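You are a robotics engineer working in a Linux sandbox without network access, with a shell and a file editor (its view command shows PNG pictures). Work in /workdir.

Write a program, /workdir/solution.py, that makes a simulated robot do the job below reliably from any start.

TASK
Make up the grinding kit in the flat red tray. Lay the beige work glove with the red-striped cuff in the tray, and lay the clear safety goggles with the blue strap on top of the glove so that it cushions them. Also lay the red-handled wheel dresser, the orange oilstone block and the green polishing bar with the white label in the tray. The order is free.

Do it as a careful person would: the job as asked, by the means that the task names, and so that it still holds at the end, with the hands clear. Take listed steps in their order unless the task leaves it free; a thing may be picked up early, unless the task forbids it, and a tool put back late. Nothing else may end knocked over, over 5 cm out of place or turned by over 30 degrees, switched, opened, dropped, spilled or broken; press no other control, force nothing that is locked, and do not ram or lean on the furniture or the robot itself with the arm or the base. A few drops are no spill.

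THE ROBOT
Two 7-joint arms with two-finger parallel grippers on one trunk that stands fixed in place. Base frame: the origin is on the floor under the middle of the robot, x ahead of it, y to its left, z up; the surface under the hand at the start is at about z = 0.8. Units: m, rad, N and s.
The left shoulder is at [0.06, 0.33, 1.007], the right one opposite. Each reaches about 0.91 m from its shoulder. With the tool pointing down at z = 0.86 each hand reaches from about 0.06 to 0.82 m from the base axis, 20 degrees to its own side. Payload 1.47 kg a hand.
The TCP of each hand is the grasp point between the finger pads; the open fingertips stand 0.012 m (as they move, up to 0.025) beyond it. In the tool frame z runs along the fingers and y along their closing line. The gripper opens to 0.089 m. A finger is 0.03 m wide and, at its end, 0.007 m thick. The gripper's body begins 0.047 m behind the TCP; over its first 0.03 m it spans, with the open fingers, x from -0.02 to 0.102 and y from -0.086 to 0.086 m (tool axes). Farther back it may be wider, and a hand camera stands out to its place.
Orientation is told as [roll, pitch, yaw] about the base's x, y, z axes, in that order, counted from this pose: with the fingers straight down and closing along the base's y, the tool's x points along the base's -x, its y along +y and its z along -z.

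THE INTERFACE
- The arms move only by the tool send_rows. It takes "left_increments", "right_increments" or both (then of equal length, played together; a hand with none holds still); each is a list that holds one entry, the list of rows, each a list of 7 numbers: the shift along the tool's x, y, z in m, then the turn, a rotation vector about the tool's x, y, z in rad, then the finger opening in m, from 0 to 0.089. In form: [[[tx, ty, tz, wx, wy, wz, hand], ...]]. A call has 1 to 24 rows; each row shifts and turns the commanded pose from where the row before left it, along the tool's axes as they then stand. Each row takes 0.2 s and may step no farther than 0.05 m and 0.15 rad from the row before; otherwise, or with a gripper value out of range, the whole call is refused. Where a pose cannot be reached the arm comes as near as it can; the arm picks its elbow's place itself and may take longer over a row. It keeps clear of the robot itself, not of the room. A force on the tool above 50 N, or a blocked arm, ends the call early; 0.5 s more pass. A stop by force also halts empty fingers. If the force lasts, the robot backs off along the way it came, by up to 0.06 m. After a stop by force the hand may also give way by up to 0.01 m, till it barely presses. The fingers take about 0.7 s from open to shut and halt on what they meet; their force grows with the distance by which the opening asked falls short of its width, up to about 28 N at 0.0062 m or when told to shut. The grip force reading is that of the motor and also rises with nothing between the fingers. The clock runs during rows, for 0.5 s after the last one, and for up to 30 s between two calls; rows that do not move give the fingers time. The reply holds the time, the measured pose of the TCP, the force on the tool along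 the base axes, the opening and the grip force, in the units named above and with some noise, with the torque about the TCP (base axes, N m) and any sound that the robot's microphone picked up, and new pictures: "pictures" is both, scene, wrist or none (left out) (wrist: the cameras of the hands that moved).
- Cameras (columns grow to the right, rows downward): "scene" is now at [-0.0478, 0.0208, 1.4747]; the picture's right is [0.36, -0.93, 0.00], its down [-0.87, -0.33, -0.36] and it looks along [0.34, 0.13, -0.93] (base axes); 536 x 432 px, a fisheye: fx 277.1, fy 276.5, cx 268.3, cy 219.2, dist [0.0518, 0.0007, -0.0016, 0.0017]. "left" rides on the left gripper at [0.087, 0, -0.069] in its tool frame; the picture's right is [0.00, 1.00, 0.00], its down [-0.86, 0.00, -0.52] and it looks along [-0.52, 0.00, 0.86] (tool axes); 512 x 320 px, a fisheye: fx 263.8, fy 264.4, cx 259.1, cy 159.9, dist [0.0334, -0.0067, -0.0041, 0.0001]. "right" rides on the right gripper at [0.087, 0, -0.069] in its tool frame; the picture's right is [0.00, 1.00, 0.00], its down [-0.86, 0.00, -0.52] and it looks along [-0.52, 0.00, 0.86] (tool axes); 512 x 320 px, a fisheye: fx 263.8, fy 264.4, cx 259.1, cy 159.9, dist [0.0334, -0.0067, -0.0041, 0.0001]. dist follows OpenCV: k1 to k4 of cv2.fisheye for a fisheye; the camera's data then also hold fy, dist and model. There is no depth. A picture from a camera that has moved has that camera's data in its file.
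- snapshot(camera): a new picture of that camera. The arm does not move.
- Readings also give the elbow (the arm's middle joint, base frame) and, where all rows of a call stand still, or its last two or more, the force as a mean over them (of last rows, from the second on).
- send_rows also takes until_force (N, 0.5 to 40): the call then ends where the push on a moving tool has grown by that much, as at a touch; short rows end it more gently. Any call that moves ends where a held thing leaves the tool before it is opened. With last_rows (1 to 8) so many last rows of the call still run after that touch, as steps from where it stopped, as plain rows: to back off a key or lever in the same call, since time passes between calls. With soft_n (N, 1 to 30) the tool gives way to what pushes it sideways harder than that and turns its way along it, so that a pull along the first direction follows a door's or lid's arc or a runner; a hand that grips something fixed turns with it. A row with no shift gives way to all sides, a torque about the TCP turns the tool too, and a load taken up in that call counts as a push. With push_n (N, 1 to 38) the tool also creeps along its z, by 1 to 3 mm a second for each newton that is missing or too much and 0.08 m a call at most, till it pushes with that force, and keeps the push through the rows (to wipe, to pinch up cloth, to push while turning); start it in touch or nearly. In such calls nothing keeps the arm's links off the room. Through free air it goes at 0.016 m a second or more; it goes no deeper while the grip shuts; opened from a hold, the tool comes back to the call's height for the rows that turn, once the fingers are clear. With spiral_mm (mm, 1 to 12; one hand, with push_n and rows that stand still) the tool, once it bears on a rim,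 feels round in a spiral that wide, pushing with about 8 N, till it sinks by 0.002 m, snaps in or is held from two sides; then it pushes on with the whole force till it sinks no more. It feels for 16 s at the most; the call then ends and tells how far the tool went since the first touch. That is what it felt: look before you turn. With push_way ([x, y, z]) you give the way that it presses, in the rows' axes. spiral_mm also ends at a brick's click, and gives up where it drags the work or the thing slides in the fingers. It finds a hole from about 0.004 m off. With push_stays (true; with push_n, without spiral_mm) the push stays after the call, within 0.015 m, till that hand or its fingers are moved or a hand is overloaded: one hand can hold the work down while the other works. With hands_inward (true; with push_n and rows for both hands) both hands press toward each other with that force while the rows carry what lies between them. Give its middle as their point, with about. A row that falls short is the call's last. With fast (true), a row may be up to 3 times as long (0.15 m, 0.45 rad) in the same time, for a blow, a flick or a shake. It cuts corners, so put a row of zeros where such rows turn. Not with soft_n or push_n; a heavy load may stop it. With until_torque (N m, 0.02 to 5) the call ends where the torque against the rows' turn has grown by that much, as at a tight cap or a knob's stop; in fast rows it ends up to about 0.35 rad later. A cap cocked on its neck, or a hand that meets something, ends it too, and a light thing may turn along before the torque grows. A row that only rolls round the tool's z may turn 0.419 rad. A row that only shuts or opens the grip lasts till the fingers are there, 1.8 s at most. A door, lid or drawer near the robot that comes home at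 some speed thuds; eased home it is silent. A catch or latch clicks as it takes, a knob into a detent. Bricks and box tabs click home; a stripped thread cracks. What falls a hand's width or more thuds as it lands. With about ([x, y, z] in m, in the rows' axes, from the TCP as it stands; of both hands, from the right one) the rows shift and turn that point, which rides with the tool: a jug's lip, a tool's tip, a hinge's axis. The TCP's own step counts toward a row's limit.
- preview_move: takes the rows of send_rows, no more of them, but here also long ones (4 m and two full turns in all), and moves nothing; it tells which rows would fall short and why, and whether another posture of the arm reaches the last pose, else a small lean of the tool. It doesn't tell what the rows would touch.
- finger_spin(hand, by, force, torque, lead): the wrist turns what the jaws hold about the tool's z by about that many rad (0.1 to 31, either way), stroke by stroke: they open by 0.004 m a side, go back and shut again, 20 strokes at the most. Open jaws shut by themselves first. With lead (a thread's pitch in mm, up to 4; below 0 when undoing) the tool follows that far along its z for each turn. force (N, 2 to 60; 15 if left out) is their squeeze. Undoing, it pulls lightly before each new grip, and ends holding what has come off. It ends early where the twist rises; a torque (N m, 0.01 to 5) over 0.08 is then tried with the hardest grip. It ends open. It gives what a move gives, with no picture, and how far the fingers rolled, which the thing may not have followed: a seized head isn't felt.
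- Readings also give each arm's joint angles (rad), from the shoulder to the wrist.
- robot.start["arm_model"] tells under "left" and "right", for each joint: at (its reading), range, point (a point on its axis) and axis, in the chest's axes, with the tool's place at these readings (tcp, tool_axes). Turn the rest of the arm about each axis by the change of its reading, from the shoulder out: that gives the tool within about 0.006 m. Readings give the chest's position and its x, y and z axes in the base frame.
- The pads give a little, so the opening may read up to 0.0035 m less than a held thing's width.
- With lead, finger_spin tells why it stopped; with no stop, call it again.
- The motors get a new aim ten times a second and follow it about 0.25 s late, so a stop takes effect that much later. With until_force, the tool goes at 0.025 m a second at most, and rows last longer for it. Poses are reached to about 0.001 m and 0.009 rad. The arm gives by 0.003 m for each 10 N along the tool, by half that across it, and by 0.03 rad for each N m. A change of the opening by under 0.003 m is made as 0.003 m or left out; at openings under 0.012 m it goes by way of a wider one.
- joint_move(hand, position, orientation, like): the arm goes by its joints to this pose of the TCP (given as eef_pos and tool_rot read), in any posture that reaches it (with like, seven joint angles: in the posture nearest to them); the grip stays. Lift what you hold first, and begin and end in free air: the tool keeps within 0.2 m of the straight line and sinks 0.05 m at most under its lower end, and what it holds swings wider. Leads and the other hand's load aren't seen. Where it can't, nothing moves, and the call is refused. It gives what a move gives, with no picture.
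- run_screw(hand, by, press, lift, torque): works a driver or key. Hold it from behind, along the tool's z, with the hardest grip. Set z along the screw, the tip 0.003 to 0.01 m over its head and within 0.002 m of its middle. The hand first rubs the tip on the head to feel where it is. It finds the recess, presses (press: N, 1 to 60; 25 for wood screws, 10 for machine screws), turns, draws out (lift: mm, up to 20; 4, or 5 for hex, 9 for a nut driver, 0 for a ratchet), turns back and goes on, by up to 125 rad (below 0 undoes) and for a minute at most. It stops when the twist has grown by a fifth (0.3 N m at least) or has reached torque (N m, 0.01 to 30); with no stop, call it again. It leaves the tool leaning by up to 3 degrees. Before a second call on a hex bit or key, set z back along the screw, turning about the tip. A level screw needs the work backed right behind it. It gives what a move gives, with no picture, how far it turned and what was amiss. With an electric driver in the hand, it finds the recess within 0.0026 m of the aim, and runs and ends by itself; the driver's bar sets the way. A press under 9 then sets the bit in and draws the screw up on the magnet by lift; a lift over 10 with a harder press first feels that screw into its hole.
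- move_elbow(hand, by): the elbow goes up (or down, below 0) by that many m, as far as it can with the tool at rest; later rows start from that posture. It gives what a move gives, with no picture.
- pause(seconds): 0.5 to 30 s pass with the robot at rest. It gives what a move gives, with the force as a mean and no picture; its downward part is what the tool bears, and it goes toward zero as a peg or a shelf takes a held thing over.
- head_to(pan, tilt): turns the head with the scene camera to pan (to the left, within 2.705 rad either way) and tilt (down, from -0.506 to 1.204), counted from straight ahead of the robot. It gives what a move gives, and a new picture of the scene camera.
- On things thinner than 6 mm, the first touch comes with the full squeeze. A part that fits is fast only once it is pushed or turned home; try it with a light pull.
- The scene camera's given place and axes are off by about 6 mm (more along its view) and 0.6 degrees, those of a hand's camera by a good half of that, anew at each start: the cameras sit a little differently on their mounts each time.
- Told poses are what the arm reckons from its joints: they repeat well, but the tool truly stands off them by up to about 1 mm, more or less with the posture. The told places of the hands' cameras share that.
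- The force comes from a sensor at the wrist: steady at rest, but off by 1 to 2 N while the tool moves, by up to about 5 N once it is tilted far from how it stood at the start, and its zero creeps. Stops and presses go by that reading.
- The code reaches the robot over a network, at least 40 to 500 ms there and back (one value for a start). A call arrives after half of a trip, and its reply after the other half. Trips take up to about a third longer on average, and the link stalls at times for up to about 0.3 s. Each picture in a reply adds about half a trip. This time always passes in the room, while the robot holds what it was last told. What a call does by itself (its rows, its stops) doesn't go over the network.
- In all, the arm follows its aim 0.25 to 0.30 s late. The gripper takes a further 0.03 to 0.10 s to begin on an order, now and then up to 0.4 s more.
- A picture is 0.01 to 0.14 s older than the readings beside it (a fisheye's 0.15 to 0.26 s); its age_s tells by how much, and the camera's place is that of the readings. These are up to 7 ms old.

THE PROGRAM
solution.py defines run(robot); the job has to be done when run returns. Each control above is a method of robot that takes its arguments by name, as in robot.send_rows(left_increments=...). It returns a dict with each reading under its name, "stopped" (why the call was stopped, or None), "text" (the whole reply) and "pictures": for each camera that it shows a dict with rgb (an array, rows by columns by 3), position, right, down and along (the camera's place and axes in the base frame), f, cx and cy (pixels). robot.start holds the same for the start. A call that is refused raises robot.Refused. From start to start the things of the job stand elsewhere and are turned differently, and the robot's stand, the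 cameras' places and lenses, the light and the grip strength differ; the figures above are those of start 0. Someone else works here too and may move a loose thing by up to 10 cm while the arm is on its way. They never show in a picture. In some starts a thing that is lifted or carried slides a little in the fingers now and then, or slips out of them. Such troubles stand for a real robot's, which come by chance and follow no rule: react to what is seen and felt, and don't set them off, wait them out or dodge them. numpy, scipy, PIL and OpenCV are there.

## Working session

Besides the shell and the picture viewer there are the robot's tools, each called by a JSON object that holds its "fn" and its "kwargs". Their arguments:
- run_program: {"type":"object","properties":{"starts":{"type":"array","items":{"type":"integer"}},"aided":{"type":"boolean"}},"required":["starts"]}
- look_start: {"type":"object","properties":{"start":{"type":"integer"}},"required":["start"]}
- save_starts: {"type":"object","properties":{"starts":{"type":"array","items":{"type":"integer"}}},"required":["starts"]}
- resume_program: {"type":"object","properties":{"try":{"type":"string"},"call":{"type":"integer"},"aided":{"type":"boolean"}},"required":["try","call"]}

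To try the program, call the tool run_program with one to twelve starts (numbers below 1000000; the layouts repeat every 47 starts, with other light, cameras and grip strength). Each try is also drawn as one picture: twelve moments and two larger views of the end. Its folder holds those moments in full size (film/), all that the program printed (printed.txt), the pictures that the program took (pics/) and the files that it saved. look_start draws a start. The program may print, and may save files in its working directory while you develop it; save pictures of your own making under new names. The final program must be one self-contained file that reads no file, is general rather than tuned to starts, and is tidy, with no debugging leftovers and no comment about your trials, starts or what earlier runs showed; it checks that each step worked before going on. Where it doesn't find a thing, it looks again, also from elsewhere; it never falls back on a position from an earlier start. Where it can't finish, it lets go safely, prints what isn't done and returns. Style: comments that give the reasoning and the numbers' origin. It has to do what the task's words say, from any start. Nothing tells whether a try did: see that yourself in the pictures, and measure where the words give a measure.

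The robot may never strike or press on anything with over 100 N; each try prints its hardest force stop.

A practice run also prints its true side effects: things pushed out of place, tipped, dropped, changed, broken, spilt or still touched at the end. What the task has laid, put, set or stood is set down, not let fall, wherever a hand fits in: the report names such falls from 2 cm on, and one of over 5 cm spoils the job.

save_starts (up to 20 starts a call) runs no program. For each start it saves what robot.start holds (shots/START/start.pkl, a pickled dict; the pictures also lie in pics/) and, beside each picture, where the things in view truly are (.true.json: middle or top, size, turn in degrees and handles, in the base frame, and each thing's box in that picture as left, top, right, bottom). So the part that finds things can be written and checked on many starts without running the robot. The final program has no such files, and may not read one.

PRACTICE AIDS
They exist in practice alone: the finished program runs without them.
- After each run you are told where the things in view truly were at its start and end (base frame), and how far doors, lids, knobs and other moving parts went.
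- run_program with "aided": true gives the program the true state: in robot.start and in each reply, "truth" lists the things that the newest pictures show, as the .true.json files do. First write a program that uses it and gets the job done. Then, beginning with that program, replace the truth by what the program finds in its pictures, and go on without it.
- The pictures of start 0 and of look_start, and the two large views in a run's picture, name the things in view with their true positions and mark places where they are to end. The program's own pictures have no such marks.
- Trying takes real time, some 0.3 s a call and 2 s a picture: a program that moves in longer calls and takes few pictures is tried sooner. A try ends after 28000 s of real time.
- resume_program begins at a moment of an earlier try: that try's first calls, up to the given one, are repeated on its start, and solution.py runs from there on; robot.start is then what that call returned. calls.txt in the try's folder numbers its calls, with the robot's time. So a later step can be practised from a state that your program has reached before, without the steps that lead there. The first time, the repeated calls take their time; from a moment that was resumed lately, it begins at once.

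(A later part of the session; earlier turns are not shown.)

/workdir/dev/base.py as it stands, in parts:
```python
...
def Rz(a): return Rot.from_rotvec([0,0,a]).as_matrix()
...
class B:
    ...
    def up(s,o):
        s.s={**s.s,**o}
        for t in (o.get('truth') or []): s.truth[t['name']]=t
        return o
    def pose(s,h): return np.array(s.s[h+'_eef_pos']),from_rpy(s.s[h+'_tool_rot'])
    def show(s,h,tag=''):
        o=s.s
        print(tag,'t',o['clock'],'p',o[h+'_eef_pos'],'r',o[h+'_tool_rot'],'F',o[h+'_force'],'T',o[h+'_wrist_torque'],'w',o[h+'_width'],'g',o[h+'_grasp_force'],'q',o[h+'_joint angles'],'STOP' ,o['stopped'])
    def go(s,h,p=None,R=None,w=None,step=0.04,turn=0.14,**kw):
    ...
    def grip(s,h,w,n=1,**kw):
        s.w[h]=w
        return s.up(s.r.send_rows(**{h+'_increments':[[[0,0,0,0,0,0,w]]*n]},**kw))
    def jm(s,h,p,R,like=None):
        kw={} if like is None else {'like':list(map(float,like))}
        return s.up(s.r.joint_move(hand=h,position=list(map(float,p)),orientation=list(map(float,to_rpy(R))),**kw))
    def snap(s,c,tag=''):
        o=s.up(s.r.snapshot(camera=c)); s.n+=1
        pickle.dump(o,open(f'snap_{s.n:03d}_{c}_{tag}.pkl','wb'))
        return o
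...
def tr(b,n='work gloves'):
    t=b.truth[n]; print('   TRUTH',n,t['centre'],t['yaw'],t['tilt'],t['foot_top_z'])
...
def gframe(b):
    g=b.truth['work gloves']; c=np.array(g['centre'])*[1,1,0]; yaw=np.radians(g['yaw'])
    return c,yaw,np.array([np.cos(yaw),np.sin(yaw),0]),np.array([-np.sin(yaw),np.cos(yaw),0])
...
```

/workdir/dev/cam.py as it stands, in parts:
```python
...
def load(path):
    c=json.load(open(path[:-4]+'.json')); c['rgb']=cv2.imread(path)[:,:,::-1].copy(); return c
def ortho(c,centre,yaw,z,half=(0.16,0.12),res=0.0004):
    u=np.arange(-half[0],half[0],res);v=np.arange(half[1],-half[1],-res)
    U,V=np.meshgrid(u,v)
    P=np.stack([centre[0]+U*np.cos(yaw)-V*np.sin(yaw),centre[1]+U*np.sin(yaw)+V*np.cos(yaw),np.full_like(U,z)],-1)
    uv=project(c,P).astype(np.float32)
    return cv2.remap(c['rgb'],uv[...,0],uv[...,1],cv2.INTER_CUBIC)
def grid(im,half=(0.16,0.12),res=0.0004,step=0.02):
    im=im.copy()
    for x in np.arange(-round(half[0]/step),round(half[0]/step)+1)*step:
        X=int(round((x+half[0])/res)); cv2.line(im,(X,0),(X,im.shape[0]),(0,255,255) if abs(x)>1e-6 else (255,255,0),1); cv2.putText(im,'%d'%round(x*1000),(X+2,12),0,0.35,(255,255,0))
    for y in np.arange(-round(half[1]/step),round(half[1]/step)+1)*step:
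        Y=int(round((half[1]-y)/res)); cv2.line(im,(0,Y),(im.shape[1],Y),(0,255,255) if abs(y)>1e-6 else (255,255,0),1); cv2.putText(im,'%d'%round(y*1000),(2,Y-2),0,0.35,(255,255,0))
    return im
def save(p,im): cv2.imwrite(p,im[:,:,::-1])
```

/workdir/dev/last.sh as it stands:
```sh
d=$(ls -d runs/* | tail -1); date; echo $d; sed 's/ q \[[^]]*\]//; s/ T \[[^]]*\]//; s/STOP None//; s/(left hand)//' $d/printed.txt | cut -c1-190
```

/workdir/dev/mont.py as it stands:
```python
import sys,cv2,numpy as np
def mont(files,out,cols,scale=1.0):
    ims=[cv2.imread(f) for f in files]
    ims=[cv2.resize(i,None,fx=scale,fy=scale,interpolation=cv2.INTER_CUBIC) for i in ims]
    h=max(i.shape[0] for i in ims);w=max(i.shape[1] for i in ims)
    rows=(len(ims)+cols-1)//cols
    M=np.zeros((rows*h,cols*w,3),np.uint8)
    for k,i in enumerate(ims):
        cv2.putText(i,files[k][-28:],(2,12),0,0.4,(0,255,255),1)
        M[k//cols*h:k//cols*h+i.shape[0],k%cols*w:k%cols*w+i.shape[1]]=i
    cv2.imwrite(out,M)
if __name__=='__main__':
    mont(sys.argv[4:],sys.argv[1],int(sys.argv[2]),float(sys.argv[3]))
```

View /workdir/dev/v/a.png

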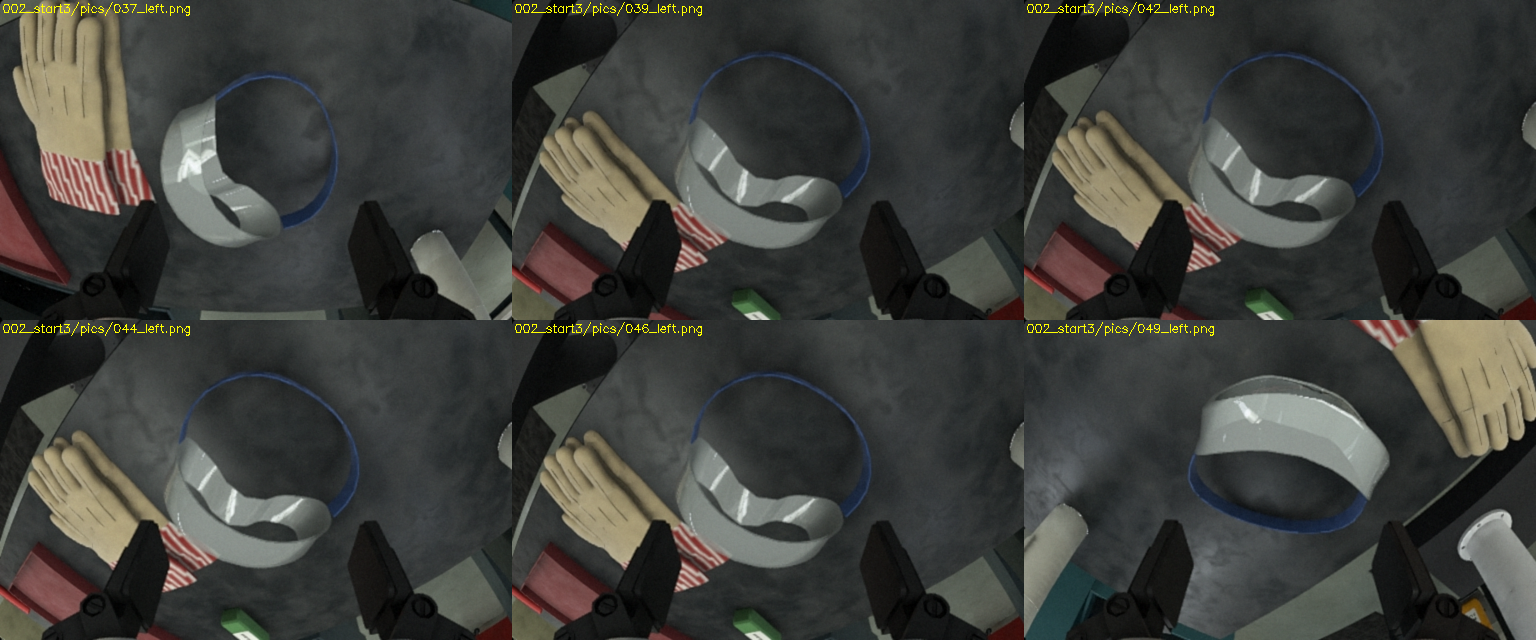

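```bash
cd /workdir; cat > dev/g1.py <<'E'
import sys; sys.path.insert(0,'dev')
from cam import *
ims=[]
for n in ('037','039','049','051'):
    c=load(f'runs/002_start3/pics/{n}_left.png'); print(n,c['position'],c['along'])
    row=[]
    for z in (0.872,0.84,0.805):
        row.append(grid(ortho(c,(0.477,0.438),np.radians(23),z,half=(0.1,0.1),res=0.0005),half=(0.1,0.1),res=0.0005))
    ims.append(np.vstack(row))
save('dev/v/a.png',np.hstack(ims))
E
python3 dev/g1.py
```

```text
037 [0.3419, 0.4365, 1.04] [0.515, 0.0024, -0.8572]
039 [0.3826, 0.5057, 1.0303] [0.4079, -0.3171, -0.8561]
049 [0.554, 0.3472, 1.0283] [-0.3383, 0.3988, -0.8524]
051 [0.4667, 0.3199, 1.0289] [0.0499, 0.5132, -0.8567]
```

View /workdir/dev/v/a.png

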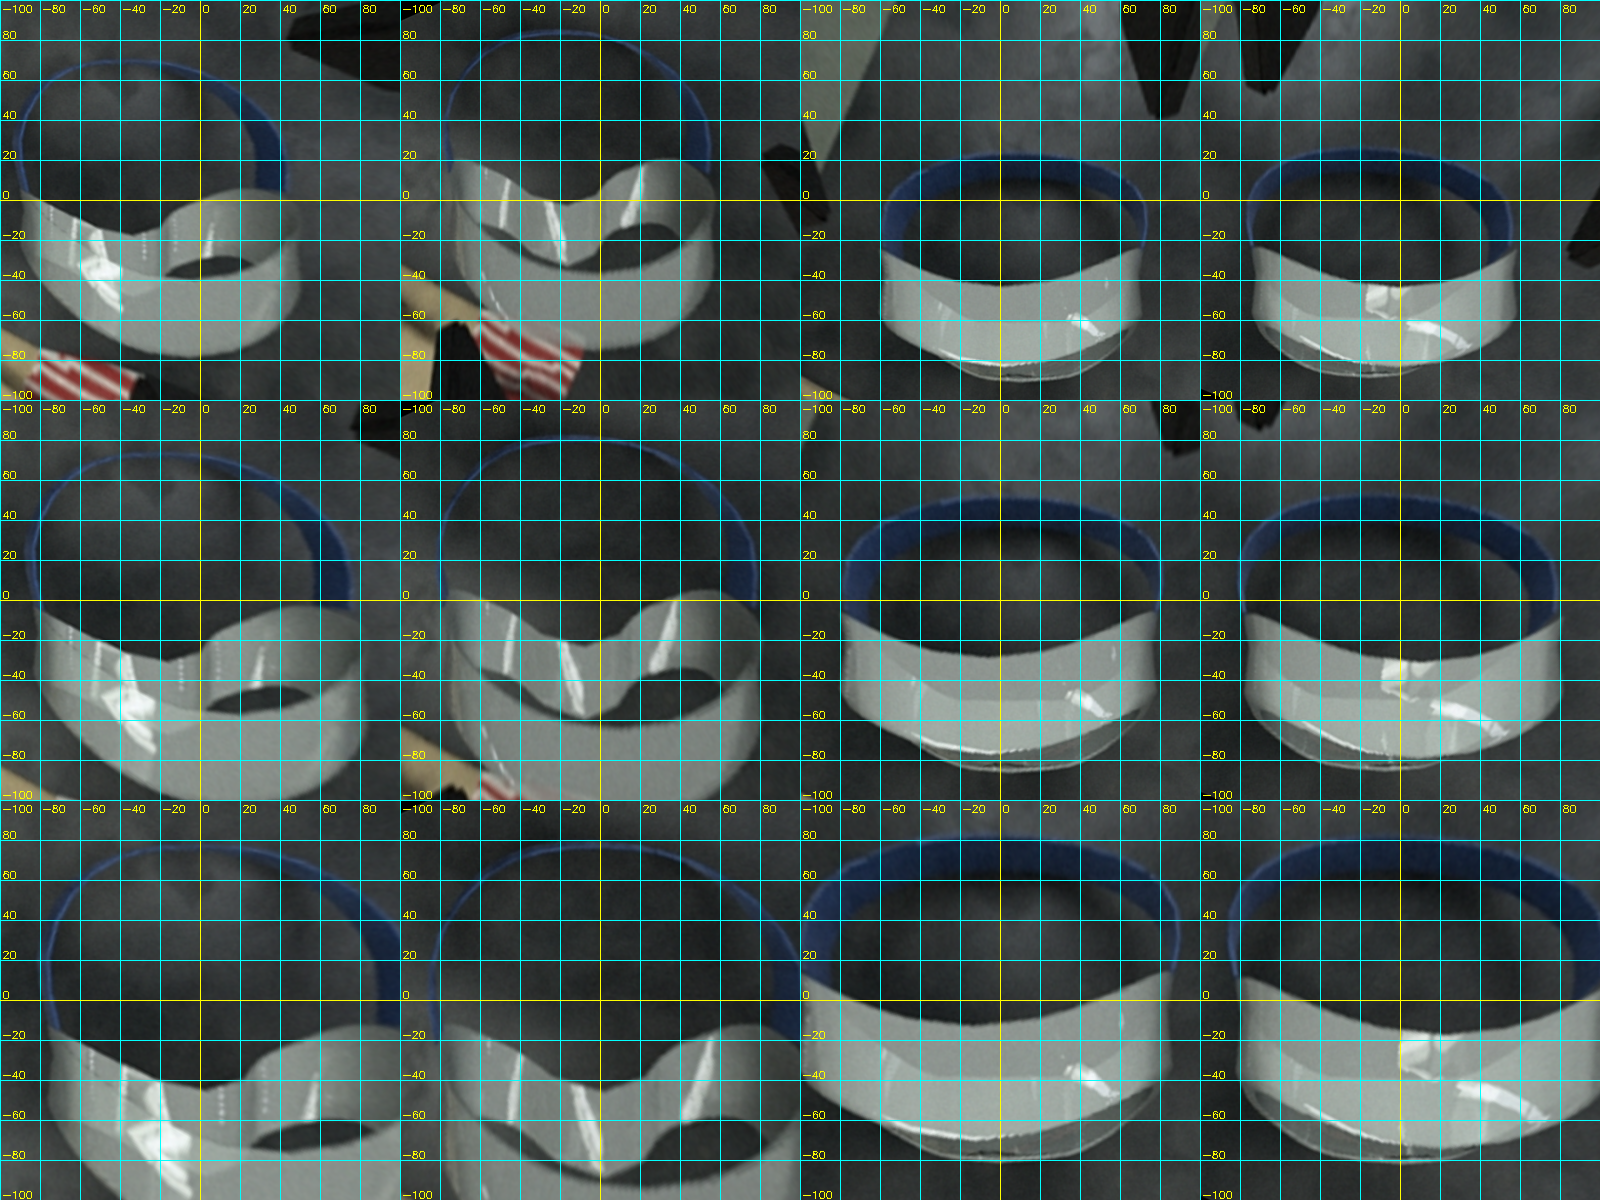

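```bash
cd /workdir; cat > dev/e8.py <<'E'
def run(robot):
    b=B(robot); h='left'; G='safety goggles'
    def fr():
        g=b.truth[G]; c=np.array(g['centre'])*[1,1,0]; yaw=np.radians(g['yaw'])
        return c,np.array([np.cos(yaw),np.sin(yaw),0]),np.array([-np.sin(yaw),np.cos(yaw),0])
    c,ax,ay=fr()
    RV=lambda ax:np.stack([ax,np.cross(-Z,ax),-Z],1)
    R=RV(ax)
    b.jm(h,c+Z*0.98,R,like=[0,-0.2,0,2,0,1.3,0]); b.show(h,'jm'); b.snap(h); tr(b,G)
    b.grip(h,0.0)
    for u,v in ((0,0.02),(0,-0.015),(0,-0.06),(0,0.075)):
        c,ax,ay=fr(); P=c+u*ax+v*ay
        b.go(h,P+0.92*Z,R)
        b.go(h,P+0.83*Z,R,step=0.005,until_force=1.5); b.show(h,f'probe {u} {v}'); print('tip z',b.pose(h)[0][2]-0.0248); b.snap(h); tr(b,G)
        b.go(h,P+0.92*Z,R)
    b.snap(h); c,ax,ay=fr(); R=RV(ax)
    P=c-0.052*ay
    b.go(h,P+0.92*Z,R,w=0.089); b.grip(h,0.089,2)
    b.go(h,P+0.848*Z,R,step=0.005,until_force=2); b.show(h,'around'); b.snap(h); tr(b,G)
    b.grip(h,0.0); b.show(h,'grip'); b.snap(h); tr(b,G)
    p,_=b.pose(h)
    b.go(h,p+0.06*Z,R,step=0.01); b.show(h,'lift'); b.up(robot.pause(seconds=1)); b.show(h,'pause'); b.snap(h); tr(b,G)
    gc,yaw,gx,gy=gframe(b)
    R2=Rz(np.pi/2-0.5)@R
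    T=gc-0.03*(Rz(np.pi/2-0.5)@ay)
    b.go(h,T+(p[2]+0.06)*Z,R2,step=0.02); b.show(h,'over'); b.snap(h); tr(b,G)
    b.go(h,T+(p[2]+0.015)*Z,R2,step=0.004,until_force=2); b.show(h,'down'); b.snap(h); tr(b,G)
    b.grip(h,0.075,2); b.show(h,'open'); b.snap(h); tr(b,G)
    b.go(h,T+0.98*Z,R2,step=0.02); b.snap(h); tr(b,G); tr(b)
E
cat dev/base.py dev/e8.py > solution.py
```

```text
(no output)
```

{"fn": "run_program", "kwargs": {"starts": [3], "aided": true}}

```text
start 3: the program ran to its end; ended at 59 s after 37 calls; force stops 0; side effects: none; picture: runs/009_start3/film.png
truly, at the start (base frame, m): work gloves middle [0.417, 0.233, 0.813], turned 174.0 degrees; tray top [0.568, -0.107, 0.802], turned -1.0 degrees; safety goggles middle [0.477, 0.438, 0.837], turned 23.0 degrees; wheel dresser middle [0.362, -0.338, 0.812], turned -168.0 degrees; oilstone middle [0.814, -0.398, 0.81], turned 107.0 degrees; polishing bar middle [0.721, 0.214, 0.815], turned 168.0 degrees; red tray middle [0.568, -0.107, 0.812], turned -1.0 degrees
truly, at the end (base frame, m): work gloves middle [0.432, 0.155, 0.813], turned -159.0 degrees; tray top [0.568, -0.107, 0.802], turned -1.0 degrees; safety goggles middle [0.389, 0.229, 0.849], turned 95.0 degrees; wheel dresser middle [0.362, -0.338, 0.812], turned -168.0 degrees; oilstone middle [0.814, -0.398, 0.81], turned 107.0 degrees; polishing bar middle [0.721, 0.214, 0.815], turned 168.0 degrees; red tray middle [0.568, -0.107, 0.812], turned -1.0 degrees
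44
   TRUTH safety goggles [0.478, 0.438, 0.837] 23.0 1 [0.799, 0.876]
probe 0 0.075 t 32.2 p [0.4486, 0.5064, 0.8452] r [0.003, -0.002, -2.738] F [0.0, 0.3, 0.0] T [-0.04, 0.02, 0.0] w 0.0 g 22.7 q [-0.173, 0.049, -0.255, 2.368, 0.023, 0.728, -0.042] STOP stopped in row 17 (left hand): the force on the tool changed by as much as was asked; the commanded pose now lies on the row's line, as far along as the tool got
tip z 0.8203999999999999
   TRUTH safety goggles [0.478, 0.438, 0.837] 23.0 1 [0.799, 0.876]
around t 41.5 p [0.4985, 0.3902, 0.8488] r [0.007, 0.002, -2.74] F [-0.3, 0.3, 0.3] T [-0.04, -0.05, 0.01] w 0.0888 g 0.2 q [-0.042, 0.084, -0.098, 2.314, 0.023, 0.742, 0.246] STOP None
   TRUTH safety goggles [0.478, 0.438, 0.837] 23.0 1 [0.799, 0.876]
grip t 44.0 p [0.4984, 0.3902, 0.849] r [0.005, 0.002, -2.738] F [-0.4, 0.0, 0.2] T [0.01, -0.07, 0.0] w 0.0464 g 28.4 q [-0.04, 0.082, -0.098, 2.314, 0.019, 0.742, 0.251] STOP None
   TRUTH safety goggles [0.476, 0.442, 0.837] 23.0 0 [0.799, 0.876]
lift t 46.9 p [0.4977, 0.3901, 0.9087] r [-0.002, 0.004, -2.739] F [-0.1, 0.3, -1.0] T [-0.06, -0.02, 0.0] w 0.0464 g 27.7 q [-0.038, -0.023, -0.096, 2.244, -0.007, 0.918, 0.271] STOP None
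pause t 48.7 p [0.4977, 0.39, 0.9085] r [-0.002, 0.002, -2.739] F [-0.1, 0.3, -0.9] T [-0.06, -0.02, 0.0] w 0.0464 g 27.5 q [-0.038, -0.023, -0.096, 2.244, -0.005, 0.918, 0.272] STOP None
   TRUTH safety goggles [0.476, 0.442, 0.897] 23.0 1 [0.858, 0.937]
over t 52.0 p [0.447, 0.2305, 0.9097] r [-0.003, 0.0, -1.669] F [-0.4, 1.2, 0.3] T [-0.05, 0.06, 0.0] w 0.0444 g 27.6 q [0.08, -0.159, 0.168, 2.384, 0.033, 0.918, 1.698] STOP None
   TRUTH safety goggles [0.391, 0.225, 0.852] 92.0 13 [0.796, 0.908]
down t 53.8 p [0.4469, 0.2307, 0.9096] r [-0.004, 0.0, -1.67] F [-0.3, 1.0, -0.2] T [-0.06, 0.01, -0.02] w 0.0444 g 27.2 q [0.08, -0.161, 0.168, 2.386, 0.035, 0.916, 1.695] STOP stopped in row 2 (left hand): the force on the tool changed by as much as was asked; the commanded pose now lies on the row's line, as far along as the tool got
   TRUTH safety goggles [0.391, 0.225, 0.852] 92.0 13 [0.796, 0.908]
open t 55.8 p [0.4469, 0.2307, 0.9096] r [-0.004, 0.0, -1.67] F [0.0, 0.4, -0.3] T [-0.06, 0.0, 0.01] w 0.0752 g 0.2 q [0.08, -0.161, 0.168, 2.386, 0.035, 0.916, 1.695] STOP None
   TRUTH safety goggles [0.389, 0.229, 0.849] 95.0 16 [0.789, 0.909]
   TRUTH safety goggles [0.389, 0.229, 0.849] 95.0 16 [0.789, 0.909]
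   TRUTH work gloves [0.432, 0.155, 0.813] -159.0 0 [0.8, 0.826]
```

```bash
cd /workdir; bash dev/last.sh | head -24; ls runs/009_start3/pics/*.png; python3 dev/mont.py dev/v/a.png 3 1.0 $(ls runs/009_start3/pics/*_left.png | tail -9)
```

```text
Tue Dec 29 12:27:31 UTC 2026
runs/009_start3
jm t 3.9 p [0.4773, 0.4377, 0.9801] r [0.0, 0.0, -2.735] F [0.1, 0.2, 0.0] w 0.0888 g 0.0 
   TRUTH safety goggles [0.477, 0.438, 0.837] 23.0 1 [0.799, 0.876]
probe 0 0.02 t 12.0 p [0.4689, 0.4571, 0.8295] r [0.0, -0.002, -2.738] F [0.3, 0.3, -0.4] w 0.0 g 22.7 
tip z 0.8047
   TRUTH safety goggles [0.477, 0.438, 0.837] 23.0 1 [0.799, 0.876]
probe 0 -0.015 t 19.3 p [0.4829, 0.4241, 0.8487] r [0.0, 0.0, -2.738] F [0.0, 0.3, 0.0] w 0.0 g 22.5 STOP stopped in row 17 : the force on the tool changed by as much as was asked; the comma
tip z 0.8239
   TRUTH safety goggles [0.477, 0.438, 0.837] 23.0 1 [0.799, 0.876]
probe 0 -0.06 t 24.5 p [0.5011, 0.3824, 0.8992] r [0.0, -0.002, -2.744] F [0.1, 0.3, 0.3] w 0.0 g 23.0 STOP stopped in row 6 : the force on the tool changed by as much as was asked; the comm
tip z 0.8744
   TRUTH safety goggles [0.478, 0.438, 0.837] 23.0 1 [0.799, 0.876]
probe 0 0.075 t 32.2 p [0.4486, 0.5064, 0.8452] r [0.003, -0.002, -2.738] F [0.0, 0.3, 0.0] w 0.0 g 22.7 STOP stopped in row 17 : the force on the tool changed by as much as was asked; the c
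tip z 0.8203999999999999
   TRUTH safety goggles [0.478, 0.438, 0.837] 23.0 1 [0.799, 0.876]
around t 41.5 p [0.4985, 0.3902, 0.8488] r [0.007, 0.002, -2.74] F [-0.3, 0.3, 0.3] w 0.0888 g 0.2 
   TRUTH safety goggles [0.478, 0.438, 0.837] 23.0 1 [0.799, 0.876]
grip t 44.0 p [0.4984, 0.3902, 0.849] r [0.005, 0.002, -2.738] F [-0.4, 0.0, 0.2] w 0.0464 g 28.4 
   TRUTH safety goggles [0.476, 0.442, 0.837] 23.0 0 [0.799, 0.876]
lift t 46.9 p [0.4977, 0.3901, 0.9087] r [-0.002, 0.004, -2.739] F [-0.1, 0.3, -1.0] w 0.0464 g 27.7 
pause t 48.7 p [0.4977, 0.39, 0.9085] r [-0.002, 0.002, -2.739] F [-0.1, 0.3, -0.9] w 0.0464 g 27.5 
   TRUTH safety goggles [0.476, 0.442, 0.897] 23.0 1 [0.858, 0.937]
over t 52.0 p [0.447, 0.2305, 0.9097] r [-0.003, 0.0, -1.669] F [-0.4, 1.2, 0.3] w 0.0444 g 27.6 
runs/009_start3/pics/000_left.png
runs/009_start3/pics/000_right.png
runs/009_start3/pics/000_scene.png
runs/009_start3/pics/002_left.png
runs/009_start3/pics/008_left.png
runs/009_start3/pics/013_left.png
runs/009_start3/pics/018_left.png
runs/009_start3/pics/023_left.png
runs/009_start3/pics/025_left.png
runs/009_start3/pics/030_left.png
runs/009_start3/pics/033_left.png
runs/009_start3/pics/036_left.png
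runs/009_start3/pics/039_left.png
runs/009_start3/pics/041_left.png
runs/009_start3/pics/044_left.png
runs/009_start3/pics/046_left.png
```

View /workdir/dev/v/a.png

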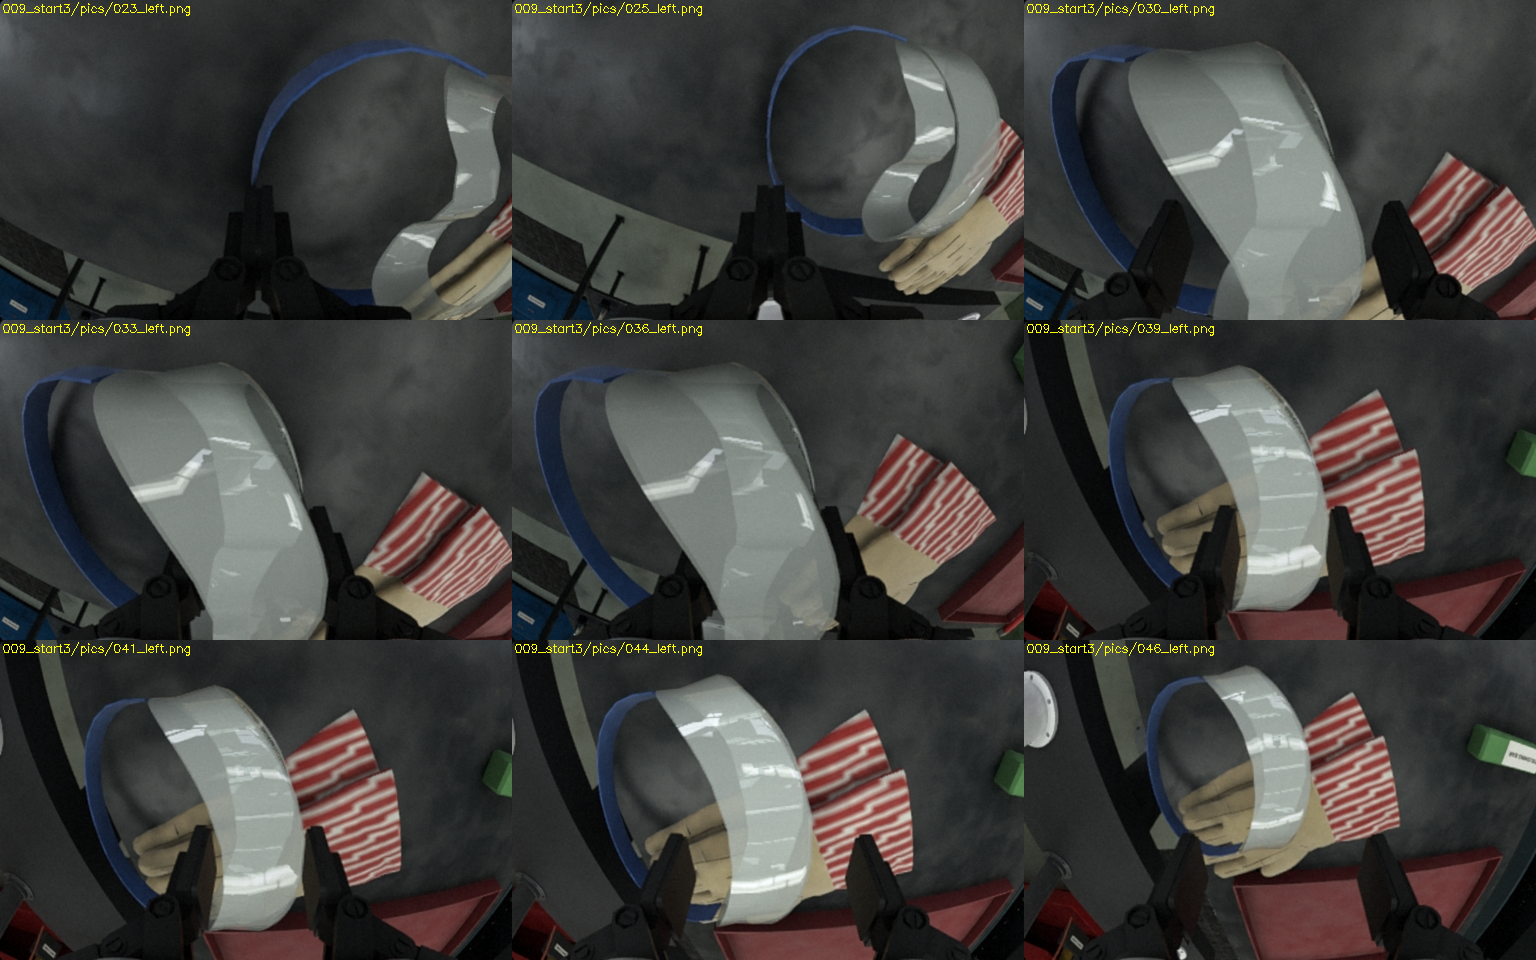

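```bash
cd /workdir; ls runs/009_start3/film; tail -16 runs/009_start3/calls.txt | cut -c1-250
```

```text
00_0s.png
01_6s.png
02_12s.png
03_19s.png
04_25s.png
05_32s.png
06_32s.png
07_38s.png
08_44s.png
09_49s.png
10_54s.png
11_59s.png
22 37.6 s send_rows
23 41.5 s send_rows
24 41.8 s snapshot
25 44.0 s send_rows
26 44.4 s snapshot
27 46.9 s send_rows
28 48.7 s pause
29 49.1 s snapshot
30 52.0 s send_rows
31 52.3 s snapshot
32 53.8 s send_rows
33 54.1 s snapshot
34 55.8 s send_rows
35 56.2 s snapshot
36 58.0 s send_rows
37 58.4 s snapshot
```

View /workdir/runs/009_start3/film.png

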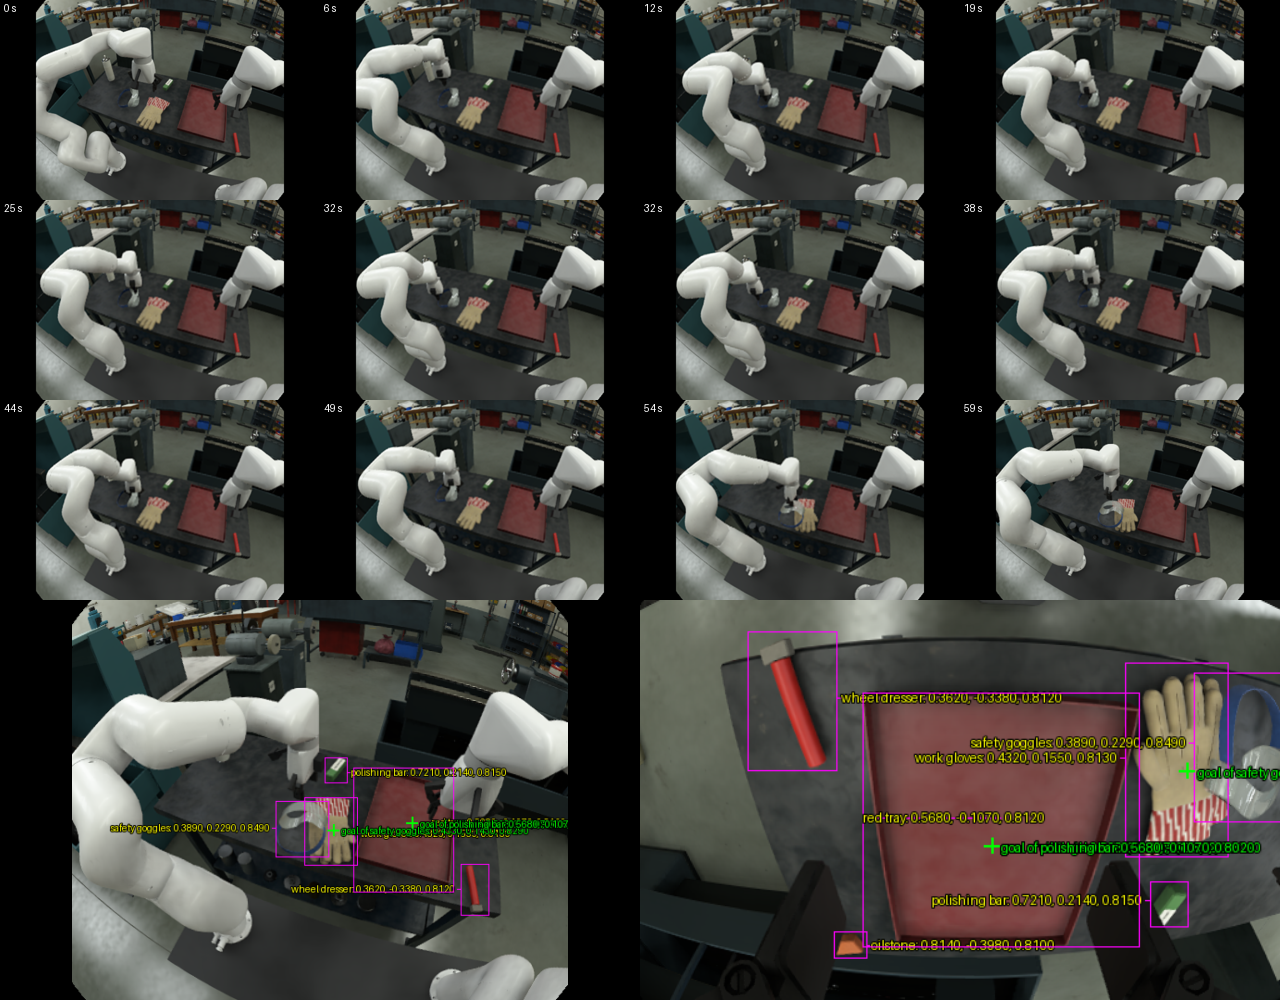

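```bash
cd /workdir; cat > dev/e9.py <<'E'
def run(robot):
    b=B(robot); h='left'; G='safety goggles'
    def fr():
        g=b.truth[G]; c=np.array(g['centre'])*[1,1,0]; yaw=np.radians(g['yaw'])
        return c,np.array([np.cos(yaw),np.sin(yaw),0]),np.array([-np.sin(yaw),np.cos(yaw),0])
    c,ax,ay=fr()
    RV=lambda ax:np.stack([ax,np.cross(-Z,ax),-Z],1)
    R=RV(ax)
    b.jm(h,c+Z*0.98,R,like=[0,-0.2,0,2,0,1.3,0]); b.snap(h); c,ax,ay=fr(); R=RV(ax)
    P=c-0.055*ay
    b.go(h,P+0.90*Z,R,w=0.075)
    b.go(h,P+0.852*Z,R,step=0.005,until_force=2); b.show(h,'around')
    b.grip(h,0.0); b.show(h,'grip')
    p,_=b.pose(h)
    b.go(h,p+0.06*Z,R,step=0.01,pictures='wrist'); b.show(h,'lift'); tr(b,G)
    gc,yaw,gx,gy=gframe(b)
    a=np.pi/2-0.5
    T=gc-0.055*(Rz(a)@ay)
    for k in (0.25,0.5,0.75,1):
        b.go(h,P+(T-P)*k+(p[2]+0.06)*Z,Rz(a*k)@R,step=0.02,pictures='wrist'); b.show(h,'carry'); tr(b,G)
    R2=Rz(a)@R
    b.go(h,T+(p[2]+0.015)*Z,R2,step=0.004,until_force=2); b.show(h,'down')
    b.grip(h,0.075,2); b.show(h,'open')
    b.go(h,T+0.98*Z,R2,step=0.02); b.snap(h); tr(b,G); tr(b)
E
cat dev/base.py dev/e9.py > solution.py
```

```text
(no output)
```

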